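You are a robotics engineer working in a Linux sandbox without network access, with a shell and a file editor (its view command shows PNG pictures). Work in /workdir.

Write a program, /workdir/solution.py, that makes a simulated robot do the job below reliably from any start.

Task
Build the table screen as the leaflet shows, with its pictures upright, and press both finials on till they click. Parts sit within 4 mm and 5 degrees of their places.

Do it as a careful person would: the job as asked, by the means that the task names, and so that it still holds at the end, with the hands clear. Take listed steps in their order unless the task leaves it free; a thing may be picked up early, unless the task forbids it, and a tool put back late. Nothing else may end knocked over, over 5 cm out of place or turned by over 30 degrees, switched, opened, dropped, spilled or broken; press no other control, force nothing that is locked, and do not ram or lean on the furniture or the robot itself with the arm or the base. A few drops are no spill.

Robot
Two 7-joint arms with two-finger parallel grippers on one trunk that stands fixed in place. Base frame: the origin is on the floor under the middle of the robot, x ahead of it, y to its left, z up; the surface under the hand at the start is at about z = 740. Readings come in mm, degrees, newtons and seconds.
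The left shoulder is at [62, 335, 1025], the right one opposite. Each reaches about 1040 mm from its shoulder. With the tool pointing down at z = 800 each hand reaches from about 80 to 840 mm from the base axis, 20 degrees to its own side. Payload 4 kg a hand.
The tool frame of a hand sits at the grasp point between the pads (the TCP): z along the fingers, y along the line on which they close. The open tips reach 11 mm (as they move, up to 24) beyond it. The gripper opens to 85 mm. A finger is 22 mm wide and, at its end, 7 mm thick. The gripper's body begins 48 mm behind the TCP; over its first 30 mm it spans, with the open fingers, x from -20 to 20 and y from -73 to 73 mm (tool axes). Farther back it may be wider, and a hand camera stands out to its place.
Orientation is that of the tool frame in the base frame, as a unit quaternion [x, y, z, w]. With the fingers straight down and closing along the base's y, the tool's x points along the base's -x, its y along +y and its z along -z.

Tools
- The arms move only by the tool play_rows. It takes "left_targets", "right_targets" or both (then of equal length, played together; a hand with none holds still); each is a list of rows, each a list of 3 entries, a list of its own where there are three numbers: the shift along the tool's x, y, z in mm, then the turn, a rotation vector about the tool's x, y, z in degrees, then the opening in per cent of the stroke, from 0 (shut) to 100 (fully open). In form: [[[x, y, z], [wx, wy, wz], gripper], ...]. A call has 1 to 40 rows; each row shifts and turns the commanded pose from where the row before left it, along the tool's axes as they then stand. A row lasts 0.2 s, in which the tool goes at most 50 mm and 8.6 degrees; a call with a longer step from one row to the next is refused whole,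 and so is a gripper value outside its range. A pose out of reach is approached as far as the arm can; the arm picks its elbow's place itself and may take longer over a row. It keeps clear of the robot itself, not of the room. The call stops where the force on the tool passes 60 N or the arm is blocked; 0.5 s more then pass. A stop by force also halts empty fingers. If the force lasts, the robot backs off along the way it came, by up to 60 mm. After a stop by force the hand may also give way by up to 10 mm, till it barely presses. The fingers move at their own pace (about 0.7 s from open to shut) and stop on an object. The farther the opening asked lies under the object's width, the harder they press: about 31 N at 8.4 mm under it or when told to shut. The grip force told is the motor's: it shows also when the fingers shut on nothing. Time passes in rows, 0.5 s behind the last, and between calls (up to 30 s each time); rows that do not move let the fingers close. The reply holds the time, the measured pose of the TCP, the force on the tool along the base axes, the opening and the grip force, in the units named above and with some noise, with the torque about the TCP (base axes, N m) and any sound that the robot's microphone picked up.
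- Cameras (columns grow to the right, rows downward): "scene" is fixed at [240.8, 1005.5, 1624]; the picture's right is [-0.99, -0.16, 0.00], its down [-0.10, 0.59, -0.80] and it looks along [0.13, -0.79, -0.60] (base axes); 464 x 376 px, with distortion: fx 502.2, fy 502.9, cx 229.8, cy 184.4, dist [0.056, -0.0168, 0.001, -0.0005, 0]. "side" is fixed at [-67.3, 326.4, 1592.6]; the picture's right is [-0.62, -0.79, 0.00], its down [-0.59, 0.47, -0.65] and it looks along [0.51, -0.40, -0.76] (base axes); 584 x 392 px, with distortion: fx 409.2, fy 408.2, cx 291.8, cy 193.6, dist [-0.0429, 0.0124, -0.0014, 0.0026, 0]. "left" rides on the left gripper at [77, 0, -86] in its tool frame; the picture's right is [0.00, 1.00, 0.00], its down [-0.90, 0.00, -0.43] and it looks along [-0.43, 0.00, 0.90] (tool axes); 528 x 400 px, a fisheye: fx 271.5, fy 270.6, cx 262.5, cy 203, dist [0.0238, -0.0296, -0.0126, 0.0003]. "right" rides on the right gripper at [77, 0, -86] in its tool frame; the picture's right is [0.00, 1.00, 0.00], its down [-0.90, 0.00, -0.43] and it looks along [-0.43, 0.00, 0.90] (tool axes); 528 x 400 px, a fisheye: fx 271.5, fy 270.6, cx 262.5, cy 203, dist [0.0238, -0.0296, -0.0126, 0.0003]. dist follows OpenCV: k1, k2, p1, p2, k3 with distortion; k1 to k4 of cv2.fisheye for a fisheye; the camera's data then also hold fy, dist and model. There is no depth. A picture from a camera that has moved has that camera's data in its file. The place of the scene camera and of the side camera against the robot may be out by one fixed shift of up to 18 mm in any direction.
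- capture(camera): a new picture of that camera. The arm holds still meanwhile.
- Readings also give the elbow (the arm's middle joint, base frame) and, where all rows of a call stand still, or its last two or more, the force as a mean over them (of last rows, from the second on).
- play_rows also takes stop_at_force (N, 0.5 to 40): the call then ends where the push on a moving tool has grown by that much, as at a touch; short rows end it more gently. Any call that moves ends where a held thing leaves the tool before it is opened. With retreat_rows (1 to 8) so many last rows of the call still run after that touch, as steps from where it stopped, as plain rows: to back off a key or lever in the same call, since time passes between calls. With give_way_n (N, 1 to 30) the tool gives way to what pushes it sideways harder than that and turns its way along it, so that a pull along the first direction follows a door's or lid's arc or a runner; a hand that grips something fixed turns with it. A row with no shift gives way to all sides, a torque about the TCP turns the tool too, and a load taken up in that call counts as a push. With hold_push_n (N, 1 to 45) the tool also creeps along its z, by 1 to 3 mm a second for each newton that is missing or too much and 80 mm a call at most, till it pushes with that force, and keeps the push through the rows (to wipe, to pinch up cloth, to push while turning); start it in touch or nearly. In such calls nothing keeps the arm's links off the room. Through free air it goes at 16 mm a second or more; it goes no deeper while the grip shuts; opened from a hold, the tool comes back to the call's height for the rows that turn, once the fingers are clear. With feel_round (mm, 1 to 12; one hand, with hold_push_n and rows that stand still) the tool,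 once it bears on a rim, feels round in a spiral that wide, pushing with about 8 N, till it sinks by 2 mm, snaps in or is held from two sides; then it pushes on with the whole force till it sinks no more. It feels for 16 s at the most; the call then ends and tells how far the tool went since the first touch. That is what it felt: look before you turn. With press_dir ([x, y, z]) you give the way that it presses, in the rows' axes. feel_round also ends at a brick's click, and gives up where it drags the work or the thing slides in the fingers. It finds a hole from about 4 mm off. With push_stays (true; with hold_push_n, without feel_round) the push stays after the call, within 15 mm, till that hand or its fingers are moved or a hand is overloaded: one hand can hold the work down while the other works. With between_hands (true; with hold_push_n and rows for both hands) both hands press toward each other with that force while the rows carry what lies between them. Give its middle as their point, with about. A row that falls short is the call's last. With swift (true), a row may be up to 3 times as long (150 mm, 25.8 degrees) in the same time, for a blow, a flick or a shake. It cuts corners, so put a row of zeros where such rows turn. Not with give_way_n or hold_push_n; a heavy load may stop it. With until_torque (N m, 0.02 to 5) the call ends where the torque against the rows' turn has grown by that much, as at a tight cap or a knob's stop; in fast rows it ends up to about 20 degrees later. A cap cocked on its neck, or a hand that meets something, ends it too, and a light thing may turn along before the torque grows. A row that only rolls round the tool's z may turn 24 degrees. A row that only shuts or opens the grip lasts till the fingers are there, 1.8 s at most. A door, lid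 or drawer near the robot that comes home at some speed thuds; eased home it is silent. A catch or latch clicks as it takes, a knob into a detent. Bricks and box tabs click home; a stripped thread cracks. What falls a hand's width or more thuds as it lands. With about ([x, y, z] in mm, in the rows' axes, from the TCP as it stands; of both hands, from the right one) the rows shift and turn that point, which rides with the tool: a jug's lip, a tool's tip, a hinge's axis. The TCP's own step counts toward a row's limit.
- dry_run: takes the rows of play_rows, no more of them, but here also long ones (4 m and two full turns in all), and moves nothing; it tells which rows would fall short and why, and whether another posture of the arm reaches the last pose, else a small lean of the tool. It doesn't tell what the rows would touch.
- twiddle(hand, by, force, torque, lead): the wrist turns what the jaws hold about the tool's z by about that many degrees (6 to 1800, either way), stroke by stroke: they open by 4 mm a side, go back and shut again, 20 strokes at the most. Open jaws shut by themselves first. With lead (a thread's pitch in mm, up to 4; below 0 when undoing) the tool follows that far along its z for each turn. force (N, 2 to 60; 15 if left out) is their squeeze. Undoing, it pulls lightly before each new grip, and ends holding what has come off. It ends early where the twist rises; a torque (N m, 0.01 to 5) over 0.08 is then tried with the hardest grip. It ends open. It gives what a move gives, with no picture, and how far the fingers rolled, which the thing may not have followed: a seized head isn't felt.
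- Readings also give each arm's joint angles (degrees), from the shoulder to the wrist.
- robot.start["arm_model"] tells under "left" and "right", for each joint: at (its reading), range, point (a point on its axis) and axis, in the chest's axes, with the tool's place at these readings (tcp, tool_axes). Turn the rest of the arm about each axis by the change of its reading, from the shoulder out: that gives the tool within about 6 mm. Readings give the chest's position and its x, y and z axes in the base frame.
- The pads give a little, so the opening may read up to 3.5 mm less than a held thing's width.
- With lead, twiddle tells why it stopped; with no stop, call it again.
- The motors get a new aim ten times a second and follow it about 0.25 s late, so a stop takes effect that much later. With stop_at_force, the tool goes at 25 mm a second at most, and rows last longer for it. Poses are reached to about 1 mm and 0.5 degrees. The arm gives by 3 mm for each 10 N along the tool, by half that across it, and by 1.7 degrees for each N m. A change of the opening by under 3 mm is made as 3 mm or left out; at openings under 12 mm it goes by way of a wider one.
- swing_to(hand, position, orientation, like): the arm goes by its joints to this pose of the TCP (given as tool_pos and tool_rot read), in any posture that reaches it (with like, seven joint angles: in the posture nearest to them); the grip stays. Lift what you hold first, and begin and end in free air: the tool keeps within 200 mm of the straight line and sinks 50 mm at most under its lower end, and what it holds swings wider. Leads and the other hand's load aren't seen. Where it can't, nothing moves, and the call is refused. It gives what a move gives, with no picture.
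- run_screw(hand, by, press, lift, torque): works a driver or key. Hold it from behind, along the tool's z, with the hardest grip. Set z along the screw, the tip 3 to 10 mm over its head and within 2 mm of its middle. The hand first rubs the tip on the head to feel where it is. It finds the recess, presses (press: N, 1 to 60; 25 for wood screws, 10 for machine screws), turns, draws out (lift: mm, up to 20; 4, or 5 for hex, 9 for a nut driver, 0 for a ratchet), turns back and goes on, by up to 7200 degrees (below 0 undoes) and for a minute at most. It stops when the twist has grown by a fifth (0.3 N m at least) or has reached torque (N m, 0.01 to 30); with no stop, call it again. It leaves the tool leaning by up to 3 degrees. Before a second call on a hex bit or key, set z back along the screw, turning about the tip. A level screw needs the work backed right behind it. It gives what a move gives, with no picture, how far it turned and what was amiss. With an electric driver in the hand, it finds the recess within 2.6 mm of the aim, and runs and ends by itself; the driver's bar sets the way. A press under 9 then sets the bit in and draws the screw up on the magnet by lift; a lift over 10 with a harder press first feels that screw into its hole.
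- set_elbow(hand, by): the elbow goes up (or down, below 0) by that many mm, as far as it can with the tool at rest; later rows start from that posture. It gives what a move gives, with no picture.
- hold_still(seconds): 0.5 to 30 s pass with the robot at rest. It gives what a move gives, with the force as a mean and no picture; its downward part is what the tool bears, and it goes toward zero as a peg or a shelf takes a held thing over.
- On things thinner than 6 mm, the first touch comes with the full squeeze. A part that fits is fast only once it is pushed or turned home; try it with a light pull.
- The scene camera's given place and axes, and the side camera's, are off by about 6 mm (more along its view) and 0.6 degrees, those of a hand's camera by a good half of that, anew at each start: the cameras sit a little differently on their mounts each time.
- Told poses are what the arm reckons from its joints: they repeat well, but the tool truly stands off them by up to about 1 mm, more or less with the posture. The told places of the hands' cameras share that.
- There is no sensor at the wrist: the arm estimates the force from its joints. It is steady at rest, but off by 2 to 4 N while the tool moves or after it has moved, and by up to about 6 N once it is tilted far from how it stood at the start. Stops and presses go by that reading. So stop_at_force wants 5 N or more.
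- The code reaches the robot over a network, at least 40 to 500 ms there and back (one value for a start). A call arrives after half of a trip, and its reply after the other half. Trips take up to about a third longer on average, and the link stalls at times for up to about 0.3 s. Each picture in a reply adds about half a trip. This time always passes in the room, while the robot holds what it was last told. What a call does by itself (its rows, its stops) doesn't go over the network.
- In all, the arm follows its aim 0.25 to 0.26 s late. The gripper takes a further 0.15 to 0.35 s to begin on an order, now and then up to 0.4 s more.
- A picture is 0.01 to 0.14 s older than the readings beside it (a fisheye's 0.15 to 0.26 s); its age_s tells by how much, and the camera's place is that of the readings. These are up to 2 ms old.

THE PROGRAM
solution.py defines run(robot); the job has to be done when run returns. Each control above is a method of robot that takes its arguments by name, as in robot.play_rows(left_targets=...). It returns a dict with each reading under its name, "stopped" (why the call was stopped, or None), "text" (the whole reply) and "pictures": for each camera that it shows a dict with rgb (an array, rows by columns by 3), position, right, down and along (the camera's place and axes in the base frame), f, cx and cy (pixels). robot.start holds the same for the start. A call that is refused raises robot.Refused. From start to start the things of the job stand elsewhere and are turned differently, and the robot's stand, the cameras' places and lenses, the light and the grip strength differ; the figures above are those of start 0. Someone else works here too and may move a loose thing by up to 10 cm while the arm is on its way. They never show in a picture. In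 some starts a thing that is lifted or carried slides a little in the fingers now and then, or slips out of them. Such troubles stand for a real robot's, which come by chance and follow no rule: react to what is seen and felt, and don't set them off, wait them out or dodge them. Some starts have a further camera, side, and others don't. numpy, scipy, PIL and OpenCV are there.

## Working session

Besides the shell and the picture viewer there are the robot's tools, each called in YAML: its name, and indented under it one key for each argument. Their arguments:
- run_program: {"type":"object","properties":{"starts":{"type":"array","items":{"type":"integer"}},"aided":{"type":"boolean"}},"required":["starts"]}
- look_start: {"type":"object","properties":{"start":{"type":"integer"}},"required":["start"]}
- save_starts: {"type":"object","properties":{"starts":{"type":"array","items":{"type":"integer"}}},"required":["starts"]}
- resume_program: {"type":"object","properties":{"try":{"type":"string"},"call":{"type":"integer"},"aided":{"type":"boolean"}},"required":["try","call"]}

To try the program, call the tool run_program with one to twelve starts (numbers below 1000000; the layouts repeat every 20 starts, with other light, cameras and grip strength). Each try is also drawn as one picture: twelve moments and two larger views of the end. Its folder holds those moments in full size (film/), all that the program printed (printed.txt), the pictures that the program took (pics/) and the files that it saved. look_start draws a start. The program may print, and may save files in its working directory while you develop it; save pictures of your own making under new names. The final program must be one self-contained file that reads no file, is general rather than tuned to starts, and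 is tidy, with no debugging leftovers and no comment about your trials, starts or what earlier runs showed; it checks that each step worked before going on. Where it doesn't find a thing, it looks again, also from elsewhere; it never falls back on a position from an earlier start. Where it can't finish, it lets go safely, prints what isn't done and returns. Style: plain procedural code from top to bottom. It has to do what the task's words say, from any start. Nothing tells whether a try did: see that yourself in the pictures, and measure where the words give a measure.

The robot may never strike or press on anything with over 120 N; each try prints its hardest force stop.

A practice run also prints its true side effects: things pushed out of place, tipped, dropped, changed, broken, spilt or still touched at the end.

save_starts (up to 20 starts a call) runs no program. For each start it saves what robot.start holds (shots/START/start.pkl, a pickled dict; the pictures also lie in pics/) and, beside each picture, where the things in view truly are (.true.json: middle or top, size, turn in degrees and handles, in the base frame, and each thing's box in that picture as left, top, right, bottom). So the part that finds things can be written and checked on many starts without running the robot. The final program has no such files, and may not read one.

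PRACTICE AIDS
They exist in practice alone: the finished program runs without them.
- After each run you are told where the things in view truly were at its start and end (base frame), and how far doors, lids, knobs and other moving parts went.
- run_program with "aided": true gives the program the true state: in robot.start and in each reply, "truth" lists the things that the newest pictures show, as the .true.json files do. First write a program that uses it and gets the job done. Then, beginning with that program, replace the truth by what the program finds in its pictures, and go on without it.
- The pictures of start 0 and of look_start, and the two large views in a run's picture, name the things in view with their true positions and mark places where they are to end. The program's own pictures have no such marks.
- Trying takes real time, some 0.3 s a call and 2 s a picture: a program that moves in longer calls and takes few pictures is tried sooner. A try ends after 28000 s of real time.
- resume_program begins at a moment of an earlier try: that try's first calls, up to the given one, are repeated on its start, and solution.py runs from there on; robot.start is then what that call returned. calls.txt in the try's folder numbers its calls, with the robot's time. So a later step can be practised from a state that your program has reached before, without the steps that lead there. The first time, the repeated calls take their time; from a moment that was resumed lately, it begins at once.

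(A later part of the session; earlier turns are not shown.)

```bash
cd /workdir && for s in 52 53; do echo "== $s"; awk '/DROP/{n=NR} {a[NR]=$0} END{for(i=n;i<=NR&&i<n+32;i++)print a[i]}' runs/023_start$s/notes.txt | sed 's/survey.*(.panel bo[^)]*), /survey /' | cut -c1-170; done
```

```text
== 52
[593 t1224] DROP finial 1 [292. -60. 981.]
[594 t1225] stop: None ['heard: thud, thud, thud, thud'] [[-1.3, -1.7, -0.1], [-1.2, 0.4, -1.8]]
[595 t1226] stop: None ['heard: thud, thud, thud'] [[-1.2, -1.7, 0.0], [-1.2, 0.3, -1.8]]
[596 t1227] seat_part TROUBLE the finial slipped out of the right hand
[596 t1227] fit_part TROUBLE the finial slipped out of the right hand
[623 t1286] survey ('finial', 0.62)]
[632 t1312] around - finial 0.0 0.64 d [-0.7  0.7 -0.6 -5.3 -4.4  0.3] E[0.1 0.2 0.9] y-95.8 t84.6/88 
[636 t1319] close r finial [0.24 0.65] 0.73 d [-0.   0.1 -0.2  0.6 -0.  -0.1] E[-0.1  0.3  0.9] y-96.4 t84.6/88 
[640 t1325] grip r finial 17.6 cost -8.532062273454585
[645 t1353] LAID DOWN
[654 t1377] around - finial 0.0 0.8 d [ 0.  -0.   0.3  0.3 -0.  -0.2] E[-0.3 -0.3  1.1] y-96.0 t84.7/88 
[661 t1408] close r finial [0.74 0.55] 0.81 d [-0.1 -0.4 -0.6 -0.5  0.   0.1] E[-0.8  0.2  1.1] y-95.4 t84.7/88 
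[665 t1414] grip r finial 17.6 cost 1.5
[674 t1436] meas r finial 1.0 0.77 d [ 0.5 -0.8  0.1  0.   3.  -0.1] E[ 0.2 -0.3  0.4] y-160.6 t3.0/3 | base E[ 0.1 -0.6  0.6] y-0.1 t0.0/0 p[-0.8  0.6] p[0.2 0.1]
[679 t1442] meas r finial 1.0 0.68 d [-0.9 -0.1 -0.1 -0.1  3.2 -0.1] E[ 0.7 -2.  -0.5] y-156.0 t3.1/0 | base E[ 0.3 -0.2  0.4] y-0.1 t0.1/0 p[-0.9  0.5] p[0.1 0.1]
[681 t1446] stop: stopped in row 7 (right hand): the force on the tool changed by as much as was asked; the commanded pose now lies on the row's line, as far along as the
[685 t1448] meas r finial 1.0 0.66 d [-0.2 -0.2 -0.2  0.  -0.5 -0.2] E[ 1.1 -1.7 -0.8] y13.2 t0.8/3 | base E[ 0.3 -0.5  0.1] y-0.1 t0.1/0 p[-0.7  0.6] p[0.2 0.1]
[687 t1452] stop: stopped in row 8 (right hand): the force on the tool changed by as much as was asked; the commanded pose now lies on the row's line, as far along as the
[691 t1454] meas r finial 1.0 0.67 d [-1.3  0.4 -1.   0.1 -0.1  0. ] E[ 0.8 -3.  -0.7] y83.3 t0.3/3 | base E[ 0.  -0.5  0.1] y-0.1 t0.1/0 p[-0.6  0.6] p[0.2 0.2]
[693 t1458] stop: stopped in row 9 (right hand): the force on the tool changed by as much as was asked; the commanded pose now lies on the row's line, as far along as the
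[697 t1461] meas r finial 1.0 0.69 d [-0.   0.2  0.  -0.1  1.5 -0.1] E[ 0.8 -2.8 -0.7] y-148.5 t1.4/2 | base E[-0.1 -0.6  0.2] y-0.2 t0.1/0 p[-0.5  0.4] p[0.3 0.2]
[699 t1465] stop: stopped in row 8 (right hand): the force on the tool changed by as much as was asked; the commanded pose now lies on the row's line, as far along as the
[703 t1467] meas r finial 1.0 0.7 d [ 1.9 -0.3  0.2  0.1 -0.9  0.2] E[ 0.6 -1.5 -0.4] y14.2 t1.0/3 | base E[ 0.5 -0.4  0.3] y-0.0 t0.0/0 p[-0.7  0.5] p[0.2 0.1]
[708 t1473] meas r finial 1.0 0.61 d [-0.9  0.3  0.2 -0.   4.  -0. ] E[ 0.8 -1.6 -0.2] y-158.8 t4.1/2 | base E[-0.  -0.1  0.2] y-0.1 t0.0/0 p[-0.6  0.4] p[0.2 0.1]
[712 t1479] meas r finial 1.0 0.63 d [ 0.7  0.3 -0.2  0.   7.6 -0.1] E[ 1.1 -1.2 -0.8] y-153.8 t6.7/4 | base E[-0.   0.3 -0. ] y-0.1 t0.1/0 p[-0.2 -0. ] p[0. 0.]
[713 t1484] stop: None ['heard: snap'] [[-2.1, -1.2, 0.8], [-2.4, -0.5, 12.1]]
[720 t1491] seat r finial 0.0 0.56 d [-4.5  2.5  2.5 -0.6 -1.3 -0.9] E[ 1.6 -0.4 -0.9] y138.3 t0.0/0 | base E[ 0.3 -0.1  0.1] y-0.2 t0.0/0 p[ 0. -0.] p[0. 0.]
[720 t1491] fit_part TROUBLE no finial is to be seen
[721 t1495] survey TROUBLE the right hand has no clear way out
[721 t1495] survey TROUBLE the right hand has no clear way out
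[721 t1495] survey TROUBLE the right hand has no clear way out
[721 t1495] survey TROUBLE the right hand has no clear way out
== 53
[187 t408] DROP brace 0 [ 409. -362.  974.]
[188 t409] stop: None ['heard: thud'] [[0.8, 0.0, 1.9], [-0.2, 0.8, -0.5]]
[190 t412] seat_part TROUBLE the brace slipped out of the right hand
[190 t412] fit_part TROUBLE the brace slipped out of the right hand
[218 t498] survey ('post', 0.77), ('post', 0.76), ('plum pan', 0.86), ('narrow p', 0.85), ('brace', 0.66), ('top rail', 0.71), ('middle r', 0.63), ('finial', 0.67), ('fin
[228 t526] around - brace 0.0 0.73 d [ 0.7 -0.2 -0.7 -0.  -0.1  0. ] E[ 0.6 -0.3  0.2] y-138.9 t97.5/97 
[233 t543] close r brace [0.93 0.09] 0.8 d [-0.5  0.2  0.8  0.   0.1 -0. ] E[ 0.7 -1.3  0.2] y-138.8 t97.5/97 
[237 t550] grip r brace 30.0 cost -9.823808343211915
[242 t565] LAID DOWN
[251 t575] around - brace 0.0 0.75 d [ -4.8 -14.7  -4.  -18.8 -29.4  -6.8] E[ 0.4 -1.5 -0. ] y62.4 t90.0/90 
[255 t581] close r brace [0.41 0.32] 0.71 d [ 0.1  0.  -0.4  0.  -0.3  0. ] E[ 0.4 -1.1  0. ] y62.1 t90.0/90 
[259 t588] grip r brace 30.0 cost 3.0
[260 t591] HAND OVER False
[264 t602] LAID DOWN
[273 t612] around - brace 0.0 0.76 d [ 0.5 -0.6  1.1  0.1  0.2 -0.1] E[ 1.1 -0.6  0. ] y-115.7 t90.0/90 
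[277 t618] close r brace [0.42 0.03] 0.69 d [-0.2  0.  -0.4  0.   0.   0. ] E[ 0.8 -0.2  0. ] y-115.7 t90.0/90 
[281 t625] grip r brace 30.0 cost 3.0
[282 t628] HAND OVER False
[286 t639] LAID DOWN
[295 t649] around - brace 0.0 0.75 d [ 0.4 -0.4  0.6  0.   0.1  0. ] E[ 0.1 -1.4 -0. ] y-115.7 t90.0/90 
[299 t654] close r brace [0.36 0.48] 0.63 d [ 0.3  0.  -0.2  0.  -0.5  0. ] E[ 0.4 -1.1  0. ] y-116.1 t90.0/90 
[303 t662] grip r brace 30.0 cost 3.0
[304 t665] HAND OVER False
[308 t676] LAID DOWN
[317 t686] around - brace 0.0 0.76 d [ 1.   0.1  1.3  0.1  0.3 -0.1] E[ 0.4 -1.4  0. ] y-115.8 t90.0/90 
[321 t691] close r brace [0.51 0.07] 0.68 d [-0.4  0.  -0.3  0.   0.1  0. ] E[-0.1 -1.1  0. ] y-115.7 t90.0/90 
[327 t704] close_on TROUBLE the right hand holds 0 mm, which is not the brace
[327 t704] fit_part TROUBLE the right hand holds 0 mm, which is not the brace
[354 t773] survey ('post', 0.73), ('post', 0.81), ('plum pan', 0.79), ('narrow p', 0.85), ('brace', 0.84), ('top rail', 0.67), ('middle r', 0.69), ('finial', 0.56), ('fin
[363 t802] around - brace 0.0 0.75 d [-0.  -0.   0.2  0.   0.1 -0. ] E[-0.4 -0.4 -0. ] y-106.0 t90.0/90 
[368 t811] close r brace [0.18 0.11] 0.67 d [ 0.1  0.  -0.1  0.  -0.1  0. ] E[-0.3 -0.3  0. ] y-106.1 t90.0/90 
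[372 t819] grip r brace 30.0 cost 3.0
```

```bash
cd /workdir; ls; ls src tools runs | head -120; wc -l src/*.py
```

```text
__pycache__
pics
runs
shots
solution.py
src
start0
tools
v
runs:
002_start4
003_start0
004_start0
005_start0
006_start0
007_start0
008_start0
008_start3
009_start1
009_start10
009_start11
009_start12
009_start13
009_start2
009_start4
009_start5
009_start6
009_start7
009_start8
009_start9
010_start14
010_start15
010_start16
010_start17
010_start18
010_start19
011_start2
011_start3
011_start8
011_start9
012_start0
012_start1
012_start10
012_start12
012_start13
012_start17
012_start19
012_start4
012_start5
012_start6
012_start7
012_start8
013_start12
014_start12
015_start12
016_start1
016_start12
016_start19
016_start4
016_start5
016_start6
017_start1
017_start12
017_start19
017_start4
017_start5
017_start6
018_start1
018_start10
018_start13
018_start17
018_start3
018_start4
018_start5
018_start6
020_start20
020_start22
020_start27
020_start28
020_start29
020_start31
020_start32
020_start34
020_start35
020_start36
020_start38
020_start39
021_start32
022_start32
023_start40
023_start41
023_start42
023_start43
023_start44
023_start45
023_start46
023_start47
023_start48
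023_start50
023_start52
023_start53

src:
a_shapes.py
b_vision.py
c_motion.py
d_finding.py
e_grasping.py
f_building.py

tools:
build.sh
calib.py
calls.py
dbg.py
drop.py
ed.py
evalm.py
evalr.py
evals.py
frame.py
kin0.py
lib0.py
lib1.py
ls.py
m1.py
m2.py
meas.py
mock.py
  281 src/a_shapes.py
  170 src/b_vision.py
  400 src/c_motion.py
  323 src/d_finding.py
  260 src/e_grasping.py
  433 src/f_building.py
 1867 total
```

```bash
cd /workdir; cat src/a_shapes.py src/b_vision.py
```

```text
"""Builds the table screen: base, braces, posts, narrow panel, middle rail, plum panel, top rail, finials.

Everything is found by fitting solid models to the hand cameras' pictures. One hand carries a part while
the other watches it from the side. Lengths are in mm, angles in degrees, poses are 4 x 4 matrices.
"""
from functools import lru_cache
from itertools import islice, product

import cv2
import numpy as np
from scipy.ndimage import distance_transform_edt
from scipy.spatial import ConvexHull
from scipy.spatial.transform import Rotation

TABLE = 740.0
BOARD = 9.0
HANDS = ("left", "right")
OTHER = {"left": "right", "right": "left"}
SIDE = {"left": 1, "right": -1}
UP = np.array([0.0, 0.0, 1.0])


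# ---------------------------------------------------------------- poses

def shift(x=0.0, y=0.0, z=0.0):
    pose = np.eye(4)
    pose[:3, 3] = x, y, z
    return pose


def nudge(step):
    """The pose of a shift (first three numbers) and a rotation vector (last three)."""
    pose = shift(*step[:3])
    pose[:3, :3] = cv2.Rodrigues(np.radians(np.asarray(step[3:], float)))[0]
    return pose


def turn(x=0.0, y=0.0, z=0.0):
    return nudge([0, 0, 0, x, y, z])


def inverse(pose):
    return np.linalg.inv(pose)


def carry(pose, points):
    return points @ pose[:3, :3].T + pose[:3, 3]


def frame(origin, along, towards):
    """The pose whose z runs along a direction and whose y points as nearly as it can towards another."""
    pose, z = shift(*origin), unit(np.asarray(along, float))
    x = unit(np.cross(towards, z))
    pose[:3, :3] = np.array([x, np.cross(z, x), z]).T
    return pose


def step_between(first, second):
    """Shift and rotation vector from one pose to another, in the first one's axes."""
    change = inverse(first) @ second
    return np.r_[change[:3, 3], Rotation.from_matrix(change[:3, :3]).as_rotvec(degrees=True)]


def gap(first, second):
    """Distance and angle between two poses."""
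    step = step_between(first, second)
    return np.linalg.norm(step[:3]), np.linalg.norm(step[3:])


def heading(vector):
    return np.degrees(np.arctan2(vector[1], vector[0]))


def unit(vectors):
    return vectors / (np.linalg.norm(vectors, axis=-1, keepdims=True) + 1e-12)


# ---------------------------------------------------------------- shapes

NOTHING, WOOD, PALE, BRASS, DARK, FELT, ENAMEL, PAPER, ROBOT = range(9)


def solid(corners, stuff):
    """A convex solid with its face planes and its edges."""
    corners = np.array(corners, float)
    hull = ConvexHull(corners)
    edges = set()
    for face, neighbours in enumerate(hull.neighbors):
        for across, neighbour in enumerate(neighbours):
            if hull.equations[face, :3] @ hull.equations[neighbour, :3] < 0.999:
                edges.add(tuple(sorted(np.delete(hull.simplices[face], across))))
    planes = np.unique(hull.equations.round(5), axis=0)
    return {"corners": corners, "planes": planes, "edges": sorted(edges), "stuff": stuff}


def box(xs, ys, zs, stuff):
    return solid([(x, y, z) for x in xs for y in ys for z in zs], stuff)


def about(middle, half):
    return middle - half, middle + half


def slab(outline, half, stuff):
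    return solid([(x, y, z) for x, z in outline for y in (-half, half)], stuff)


def lathed(profile, stuff, x=0.0, sides=16):
    angles = np.arange(sides) * 2 * np.pi / sides
    return solid([(x + r * np.cos(a), r * np.sin(a), z) for r, z in profile for a in angles], stuff)


def shape(solids, spacing=4.0, shows=lambda x, y, z: True):
    """A union of solids, with points along their edges, as far as these show well."""
    points, tangents = [], []
    for one in solids:
        for first, second in one["edges"]:
            start, run = one["corners"][first], one["corners"][second] - one["corners"][first]
            count = max(1, round(np.linalg.norm(run) / spacing))
            along = [point for point in start + np.outer(np.arange(0.5, count) / count, run) if shows(*point)]
            points += along
            tangents += [unit(run)] * len(along)
    corners = np.vstack([one["corners"] for one in solids])
    middle = (corners.min(0) + corners.max(0)) / 2
    return {"solids": solids, "points": np.array(points), "tangents": np.array(tangents), "corners": corners,
            "middle": middle, "half": corners.max(0) - middle, "radius": np.linalg.norm(corners - middle, axis=1).max()}


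def mirrored(outline):
    return outline + [(-x, z) for x, z in outline]


def panel(height):
    return shape([box((-76, 76), (-3, 3), (0, height), BRASS),
                  box((-71.7, 71.7), (-3.05, 3.05), (3, height - 0.6), ENAMEL)])


def board(fittings):
    return shape([box((-120, 120), (-120, 120), (0, BOARD - 0.1), PALE),
                  box((-115, 115), (-115, 115), (1, BOARD), FELT)] + fittings, 10.0)


SIDES = (-1, 1)
SHAPES = {
    "base": shape(
        [box((-65, 65), (-15, 15), (8, 32.8), WOOD)]
        + [box(about(80 * s, 16), (-62, 62), (0, 33), WOOD) for s in SIDES]
        + [box(about(80 * s, 6.3), (-6.3, 6.3), (32, 33.05), DARK) for s in SIDES]
        + [box(about(80 * s, 3.25), about(28.5 * t, 8.3), (32, 33.05), DARK) for s in SIDES for t in SIDES]),
    "brace": shape([
        slab([(-18, 0), (26, 0), (27, 8), (25.5, 13), (12, 20.5), (-18, 20.5)], 5, WOOD),
        slab([(-18, 20), (12.3, 20), (12, 33), (9.5, 37.5), (-2, 44), (-18, 44)], 5, WOOD),
        slab([(-18, 43), (-2, 43), (-2, 57), (-5, 61), (-15, 63), (-18, 60.5)], 5, WOOD),
        box((-8, 8), (-3, 3), (-13.7, 1), PALE)], 3.0),
    "post": shape([
        box((-10, 3), (-10, 10), (0, 160), WOOD), box((2, 10), (-10, -3.5), (0, 160), WOOD),
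        box((2, 10), (3.5, 10), (0, 160), WOOD), box((-6, 6), (-6, 6), (-19.7, 0), PALE),
        lathed([(3, 159), (3, 181.5), (2.2, 182.5)], BRASS, -3, 12)]),
    "narrow panel": panel(40),
    "middle rail": shape([box((-68, 68), (-8, 8), (0.2, 13.8), WOOD), box((-76, 76), (-2.8, 2.8), (0.3, 13.7), PALE)]),
    "plum panel": panel(104),
    "top rail": shape(
        [box((-103, 103), (-11, 11), (0, 12), WOOD), slab(mirrored([(49, 11), (45, 21)]), 5, WOOD),
         slab(mirrored([(29.5, 20.5), (19, 30)]), 5, WOOD), slab(mirrored([(10, 29.5), (1, 36)]), 5, WOOD)]
        + [lathed([(4.2, -0.05), (4.2, 12.05)], DARK, 83 * s, 12) for s in SIDES]),
    "finial": shape([lathed([(9, 0), (9, 12)], BRASS), lathed([(3.5, -0.05), (3.5, 1)], DARK),
                     lathed([(6.3, 12), (8.9, 16.5), (9.1, 19), (7.6, 22), (0.8, 29)], BRASS)], 2.0),
    "post board": board([box((-41, -5), (-108, 108), (5, 25), PALE), box((53, 86), (-70, 70), (5, 30), PALE)]),
    "panel board": board([box(about(x, 13.5), about(50 * s, 8), (5, 23), PALE) for x in (25, 95) for s in SIDES]),
    "leaflet": shape([slab([(-96.5, 0), (36, 265), (38, 264), (-94.5, 0)], 210, PAPER),
                      slab([(-90, 0), (20, 215), (96.5, 0)], 130, NOTHING)], 12.0),
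    "table": shape([box((200, 1150), (-800, 900), (-30, 0), PALE)], 2000.0),
    "wall": shape([box((-300, 1150), (-30, 0), (0, 900), NOTHING)], 2000.0),
    "upper arm": shape([lathed([(60, 0), (80, 330), (80, 440), (45, 480)], ROBOT, sides=8)], 40.0),
    "forearm": shape([lathed([(60, 0), (52, 330)], ROBOT, sides=8)], 25.0),
    "mast": shape([box((-70, 0), (-35, 35), (0, 900), ROBOT)], 40.0),
    "unseen things": shape([box((250, 900), (-700, 700), (0, 240), NOTHING)], 2000.0),
}

# Where the parts belong on the base, in the order of the leaflet, and where they wait on the boards.
SEATS = ([("brace", shift(80 * s, 28.5 * t, 33) @ turn(z=90 * t)) for s in SIDES for t in SIDES]
         + [("post", shift(80 * s, 0, 33) @ turn(z=90 + 90 * s)) for s in SIDES]
         + [("narrow panel", shift(z=33)), ("middle rail", shift(z=73)), ("plum panel", shift(z=87)),
            ("top rail", shift(z=193))] + [("finial", shift(83 * s, 0, 205)) for s in SIDES])
RACKS = {"post board": [("brace", shift(-23.3, y, 25)) for y in (93, 31, -31, -93)]
         + [("post", shift(69.5, y, 30) @ turn(z=180)) for y in (50, -50)],
         "panel board": [("narrow panel", shift(25, 0, 9) @ turn(z=90)), ("plum panel", shift(95, 0, 9) @ turn(z=90))]}

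# How each kind of thing may lie about, and the turns that leave it looking the same.
RESTS = {"brace": [turn(x=90), turn(x=-90)], "post": [turn(y=90) @ turn(z=a) for a in (0, 90, 180, 270)],
         "narrow panel": [turn(x=90)], "plum panel": [turn(x=90)], "middle rail": [turn(), turn(x=90)],
         "top rail": [turn(), turn(x=97)], "finial": [turn(y=89), turn()]}
HALF_TURNS = [turn(), turn(z=180)]
ALIKE = {"base": HALF_TURNS, "narrow panel": HALF_TURNS, "plum panel": HALF_TURNS, "top rail": HALF_TURNS,
         "middle rail": HALF_TURNS + [shift(z=14) @ turn(x=180), shift(z=14) @ turn(y=180)],
         "finial": [turn(z=a) for a in range(0, 360, 15)]}


def tip_reach(width):
    """How far the fingertips stand beyond the TCP at this opening."""
    return np.sqrt(57.15 ** 2 - (width / 2 - 5) ** 2) - 32.6


@lru_cache(maxsize=None)
def hand_shape(width):
    """The gripper at this opening, with its camera and the wrist, in the tool frame. The pads come first."""
    half, tip = width / 2, tip_reach(width)
    pads = [box((-11, 11), (s * half, s * (half + 6.5)), (tip - 37.5, tip), ROBOT) for s in SIDES]
    backs = [box((-8, 8), (s * (half + 6), s * (half + 13.5)), (tip - 42, tip - 6), ROBOT) for s in SIDES]
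    links = [solid([(x * t, y * s, z) for t in SIDES for x, y, z in
                    [(14, half + 0.5, tip - 39), (14, half + 14, tip - 38), (15, half + 32, tip - 46),
                     (19, half + 33, tip - 58), (15, 67, tip - 88), (15, 62, -97), (20, 6, -83)]], ROBOT)
             for s in SIDES]
    body = [box((-20, 20), (-36, 36), (-103, -54), ROBOT), box((-55, -30), (-12, 12), (-123, -83), ROBOT),
            lathed([(38, -101), (38, -200), (48, -290), (48, -355)], ROBOT, sides=12),
            box((30, 80), (-47, 47), (-176, -138), ROBOT)]
    camera = slab([(89, -83), (99, -107), (76, -118), (36, -127), (36, -116), (65, -94)], 14, ROBOT)
    return shape(pads + backs + links + body + [camera], 6.0)


@lru_cache(maxsize=None)
def fingertip_shape(width):
    """The pads, with those edges alone that the hand's camera sees against the room."""
    half, tip = width / 2, tip_reach(width)
    rounded = mirrored([(11, tip - 37), (11, tip - 5), (10.3, tip - 2.5), (8.5, tip - 0.7), (6, tip)])
    return shape([solid([(x, s * y, z) for y in (half, half + 6.5) for x, z in rounded], ROBOT) for s in SIDES], 1.5,
                 lambda x, y, z: z > tip - 10 or (x < -10 and abs(y) < half + 1))


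def thing(kind, pose):
    return {"kind": kind, "shape": SHAPES[kind], "pose": pose}


def middle_of(item):
    return carry(item["pose"], item["shape"]["middle"])


def among(item, items):
    return any(item is one for one in items)


def likest(item, pose):
    """Of the poses in which the item would look as it does, the one nearest to the given pose."""
    return min((item["pose"] @ same for same in ALIKE.get(item["kind"], [turn()])), key=lambda one: gap(one, pose)[1])


def distance_to(item, points, limit=60.0):
    """The least distance of some points from an item, up to a limit; below zero inside, too small if anything."""
    form = item["shape"]
    local = (np.atleast_2d(points) - item["pose"][:3, 3]) @ item["pose"][:3, :3]
    outside = np.max([abs(local[:, i] - form["middle"][i]) - form["half"][i] for i in range(3)], axis=0)
    near = np.flatnonzero(outside < limit)
    for one in form["solids"] if len(near) else []:
        heights = (one["planes"][:, :3] @ local[near].T + one["planes"][:, 3:]).max(0)
        limit = min(limit, np.maximum(heights, outside[near]).min())
    return limit


def distance_between(first, second, limit=60.0):
    for one, other in ((first, second), (second, first)):
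        limit = distance_to(one, carry(other["pose"], other["shape"]["points"]), limit)
    return limit


def cast(origin, rays, items):
    """For each ray: the distance to the first item hit, its stuff there and its number in the list."""
    distance = np.full(len(rays), 1e9)
    stuff, owner = np.full(len(rays), NOTHING), np.full(len(rays), -1)
    for number, item in enumerate(items):
        start, ways = carry(inverse(item["pose"]), origin), rays @ item["pose"][:3, :3]
        towards = item["shape"]["middle"] - start
        near = np.flatnonzero(towards @ towards - (ways @ towards) ** 2 < item["shape"]["radius"] ** 2)
        for one in item["shape"]["solids"] if len(near) else []:
            slope = one["planes"][:, :3] @ ways[near].T + 1e-12
            crossing = -(one["planes"][:, :3] @ start + one["planes"][:, 3])[:, None] / slope
            enter = np.where(slope < 0, crossing, -1e9).max(0)
            leave = np.where(slope > 0, crossing, 1e9).min(0)
            hit = (enter < leave) & (enter > 25) & (enter < distance[near])
            distance[near[hit]], stuff[near[hit]], owner[near[hit]] = enter[hit], one["stuff"], number
    return distance, stuff, owner


# ---------------------------------------------------------------- pictures

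# Usual brightness, redness and yellowness of each stuff, in units of how much these vary.
LOOKS = np.array([[0, 0, 0], [-2.2, 4.5, 0], [0, 0, 0], [-0.8, -2.0, 4.0], [-5.5, 1.0, -1.5], [-1.7, 0, -1.8],
                  [-2.2, -3.5, -2.5], [0.3, 0, -1.8], [-4.5, 0, -2.0]])


def make_view(picture, hand, tool, width):
    axes = Rotation.from_matrix(np.array([picture["right"], picture["down"], picture["along"]]).T)
    told = shift(*picture["position"])
    told[:3, :3] = axes.as_matrix()
    rgb = np.asarray(picture["rgb"], np.float32)
    red, green, blue = np.log(cv2.GaussianBlur(rgb, (0, 0), 0.8) + 10).transpose(2, 0, 1)
    looks = np.dstack([(red + green + blue) / 3 / 0.4, (red - green - 0.6 * (green - blue)) / 0.1,
                       (green - blue) / 0.13])
    return {"hand": hand, "told": told, "pose": told, "rgb": rgb, "light": 255 * (rgb / 255) ** 2.2, "looks": looks, "width": width,
            "gripper": {"kind": "hand", "shape": hand_shape(round(width)), "pose": tool},
            "focus": np.array([picture["f"], picture["fy"]]), "centre": np.array([picture["cx"], picture["cy"]]),
            "lens": np.array(picture["dist"])}


def to_pixels(view, points):
    """Pixels of points given in the camera's own axes."""
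    across = np.hypot(points[..., 0], points[..., 1]) + 1e-9
    angle = np.minimum(np.arctan2(across, points[..., 2]), 1.25)
    bent = angle * np.polyval(np.r_[view["lens"][::-1], 1.0], angle ** 2)
    return points[..., :2] * (bent / across)[..., None] * view["focus"] + view["centre"]


def to_rays(view, pixels):
    angles = np.linspace(0, 1.25, 50)
    flat = (pixels - view["centre"]) / view["focus"]
    bent = angles * np.polyval(np.r_[view["lens"][::-1], 1.0], angles ** 2)
    angle = np.interp(np.linalg.norm(flat, axis=1), bent, angles)
    return np.c_[unit(flat) * np.sin(angle)[:, None], np.cos(angle)] @ view["pose"][:3, :3].T


def project(view, points):
    return to_pixels(view, carry(inverse(view["pose"]), points))


def in_picture(view, pixels):
    size = np.array(view["rgb"].shape[1::-1])
    return ((pixels > 4) & (pixels < size - 5)).all(-1) & (
        np.linalg.norm((pixels - view["centre"]) / view["focus"], axis=-1) < 0.93)


def sample(image, pixels):
    pixels = pixels.astype(np.float32)
    return cv2.remap(image, pixels[..., 0], pixels[..., 1], cv2.INTER_CUBIC, borderMode=cv2.BORDER_REPLICATE)


def outline(view, item, others):
    """The item's edge points that should show in this view, and the change of looks across each."""
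    form, eye = item["shape"], view["pose"][:3, 3]
    points = carry(item["pose"], form["points"])
    rays, far = unit(points - eye), np.linalg.norm(points - eye, axis=1)
    sideways = np.cross(rays, form["tangents"] @ item["pose"][:3, :3].T)
    chosen = np.flatnonzero((np.linalg.norm(sideways, axis=1) > 0.25) & in_picture(view, project(view, points)))
    rays, far, sideways = rays[chosen], far[chosen], unit(sideways[chosen])
    items = [item] + [one for one in others + [view["gripper"]] if one is not item and "view" not in item]
    offsets = np.array([-2.0, -0.25, 0.25, 2.0])[:, None, None] / view["focus"][0]
    distance, stuff, owner = (a.reshape(4, -1) for a in cast(eye, unit(rays + offsets * sideways).reshape(-1, 3), items))
    good = ((owner[1:3] == 0) & (abs(distance[1:3] - far) < 4)).any(0) & (distance[1:3] > far - 4).all(0)
    blurred = (stuff == ROBOT) & (owner != 0) & ((distance < far + 2) | (stuff != BRASS).all(0))
    good &= (stuff[0] == stuff[1]) & (stuff[2] == stuff[3]) & ~blurred.any(0)
    change = LOOKS[stuff[2]] - LOOKS[stuff[1]]
    good &= np.linalg.norm(change, axis=1) > 1
    chosen = chosen[good]
    return {"points": form["points"][chosen], "sideways": sideways[good] @ item["pose"][:3, :3],
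            "change": unit(change[good])}


def find_edges(view, edges, seen_as, reach):
    """Looks across each edge point for the expected change. Gives pixels, normals and which were found."""
    points = carry(seen_as, edges["points"])
    pixels = to_pixels(view, points)
    normals = unit(to_pixels(view, points + 0.2 * edges["sideways"] @ seen_as[:3, :3].T) - pixels)
    tangents = normals[:, ::-1] * [1, -1]
    steps = np.arange(-reach - 4, reach + 4.01, 0.5)
    lines = pixels[:, None] + steps[None, :, None] * normals[:, None]
    looks, rgb = (sum(sample(image, lines + side * tangents[:, None]) for side in (-1, 0, 1)) / 3
                  for image in (view["looks"], view["light"]))
    level = np.einsum("nsc,nc->ns", looks, edges["change"])
    rise = level[:, 10:-6] - level[:, 6:-10]
    best = (np.minimum(rise, 2.5 + 0.15 * rise) * (1 - 0.35 * (steps[8:-8] / (reach + 1)) ** 2)).argmax(1)
    rows = np.arange(len(best))
    found = rise[rows, best] > 0.55
    best = best + 8
    contrast = unit(rgb[rows, best + 4] - rgb[rows, best - 4])
    level = np.einsum("nsc,nc->ns", rgb, contrast)
    window = best[:, None] + np.arange(-4, 5)
    slope = level[rows[:, None], window + 2] - level[rows[:, None], window - 2]
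    peak = slope[:, 1:-1].argmax(1) + 1
    before, top, after = (slope[rows, peak + k] for k in (-1, 0, 1))
    fraction = np.clip(0.5 * (after - before) / np.maximum(2 * top - before - after, 1e-3), -0.5, 0.5)
    offset = steps[best] + 0.5 * (peak - 4 + fraction)
    return pixels + offset[:, None] * normals, normals, found, offset


def adjust(pairs, seen_as, spread, reaches, start=None):
    """Finds the numbers for which the edges of all (view, outline) pairs meet those in the pictures.

    seen_as(numbers) gives each pair's pose in its camera; spread tells how far each number may be from zero.
    Also gives, for each pair, how many edge points are met and how many there are."""
    numbers = np.zeros(len(spread)) if start is None else start.copy()
    used = [i for i, (_, edges) in enumerate(pairs) if len(edges["points"])]
    for reach in reaches:
        poses = np.array(seen_as(numbers))
        slopes = np.array([np.array(seen_as(numbers + 1e-3 * e)) - poses for e in np.eye(len(spread))]) / 1e-3
        matrix, errors = [np.zeros((0, len(spread)))], [np.zeros(0)]
        for i in used:
            view, edges = pairs[i]
            _, normals, found, offset = find_edges(view, edges, poses[i], reach)
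            points = carry(poses[i], edges["points"])
            pixels = to_pixels(view, points)
            pull = np.stack([((to_pixels(view, points + 0.01 * e) - pixels) * normals).sum(1) / 0.01
                             for e in np.eye(3)], axis=1)
            lever = pull[:, :, None] * np.c_[edges["points"], np.ones(len(points))][:, None, :]
            matrix.append((lever.reshape(-1, 12) @ slopes[:, i, :3].reshape(-1, 12).T)[found])
            errors.append(offset[found])
        matrix, errors = np.vstack(matrix), np.concatenate(errors)
        change = np.zeros(len(spread))
        for scale in np.maximum(reach * np.array([0.8, 0.5, 0.3, 0.25]), 0.5):
            weights = 1 / (1 + ((errors - matrix @ change) / scale) ** 2) / max(1.0, scale) ** 2
            change = np.linalg.solve((matrix.T * weights) @ matrix + np.diag(1 / spread ** 2),
                                     (matrix.T * weights) @ errors - numbers / spread ** 2)
        numbers = numbers + change
    poses, tally = seen_as(numbers), np.zeros((len(pairs), 2))
    for i in used:
        _, _, found, offset = find_edges(*pairs[i], poses[i], 2)
        tally[i] = (found * np.clip(2 - abs(offset) / 0.7, 0, 1)).sum(), len(found)
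    return numbers, tally


def fit(views, items, others, freedoms, rounds=((9, 6, 4), (3, 2, 2))):
    """Moves items and cameras till the items' edges meet the pictures; gives the share met for each item.

    A freedom is (members, pivot, spread): the members move together about the pivot's axes, or each about
    its own if there is none. An item with a view of its own is looked for in that view alone."""
    members = views + items
    first = [member["pose"] for member in members]
    moves = [[k for k, freedom in enumerate(freedoms) if among(member, freedom[0])] for member in members]
    pivots = [None if pivot is None else (pivot, inverse(pivot)) for _, pivot, _ in freedoms]
    spread = np.maximum(np.concatenate([freedom[2] for freedom in freedoms]), 1e-3)
    links = [(v, len(views) + i) for v, view in enumerate(views) for i, item in enumerate(items)
             if item.get("view", view) is view]

    def poses_for(numbers):
        steps, poses = [nudge(step) for step in numbers.reshape(-1, 6)], []
        for pose, chosen in zip(first, moves):
            for k in chosen:
                pose = pose @ steps[k] if pivots[k] is None else pivots[k][0] @ steps[k] @ pivots[k][1] @ pose
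            poses.append(pose)
        return np.array(poses)

    def seen_as(numbers):
        poses = poses_for(numbers)
        return inverse(poses[[v for v, _ in links]]) @ poses[[i for _, i in links]]

    numbers, present = None, [item for item in items if "view" not in item]
    present += [other for other in others if not among(other, items)]
    for reaches in rounds:
        pairs = [(members[v], outline(members[v], members[i], present)) for v, i in links]
        numbers, tally = adjust(pairs, seen_as, spread, reaches, numbers)
        for member, pose in zip(members, poses_for(numbers)):
            member["pose"] = pose
    owners = np.array([i for _, i in links]) - len(views)
    return [tally[owners == i, 0].sum() / (tally[owners == i, 1].sum() + 8) for i in range(len(items))]
```

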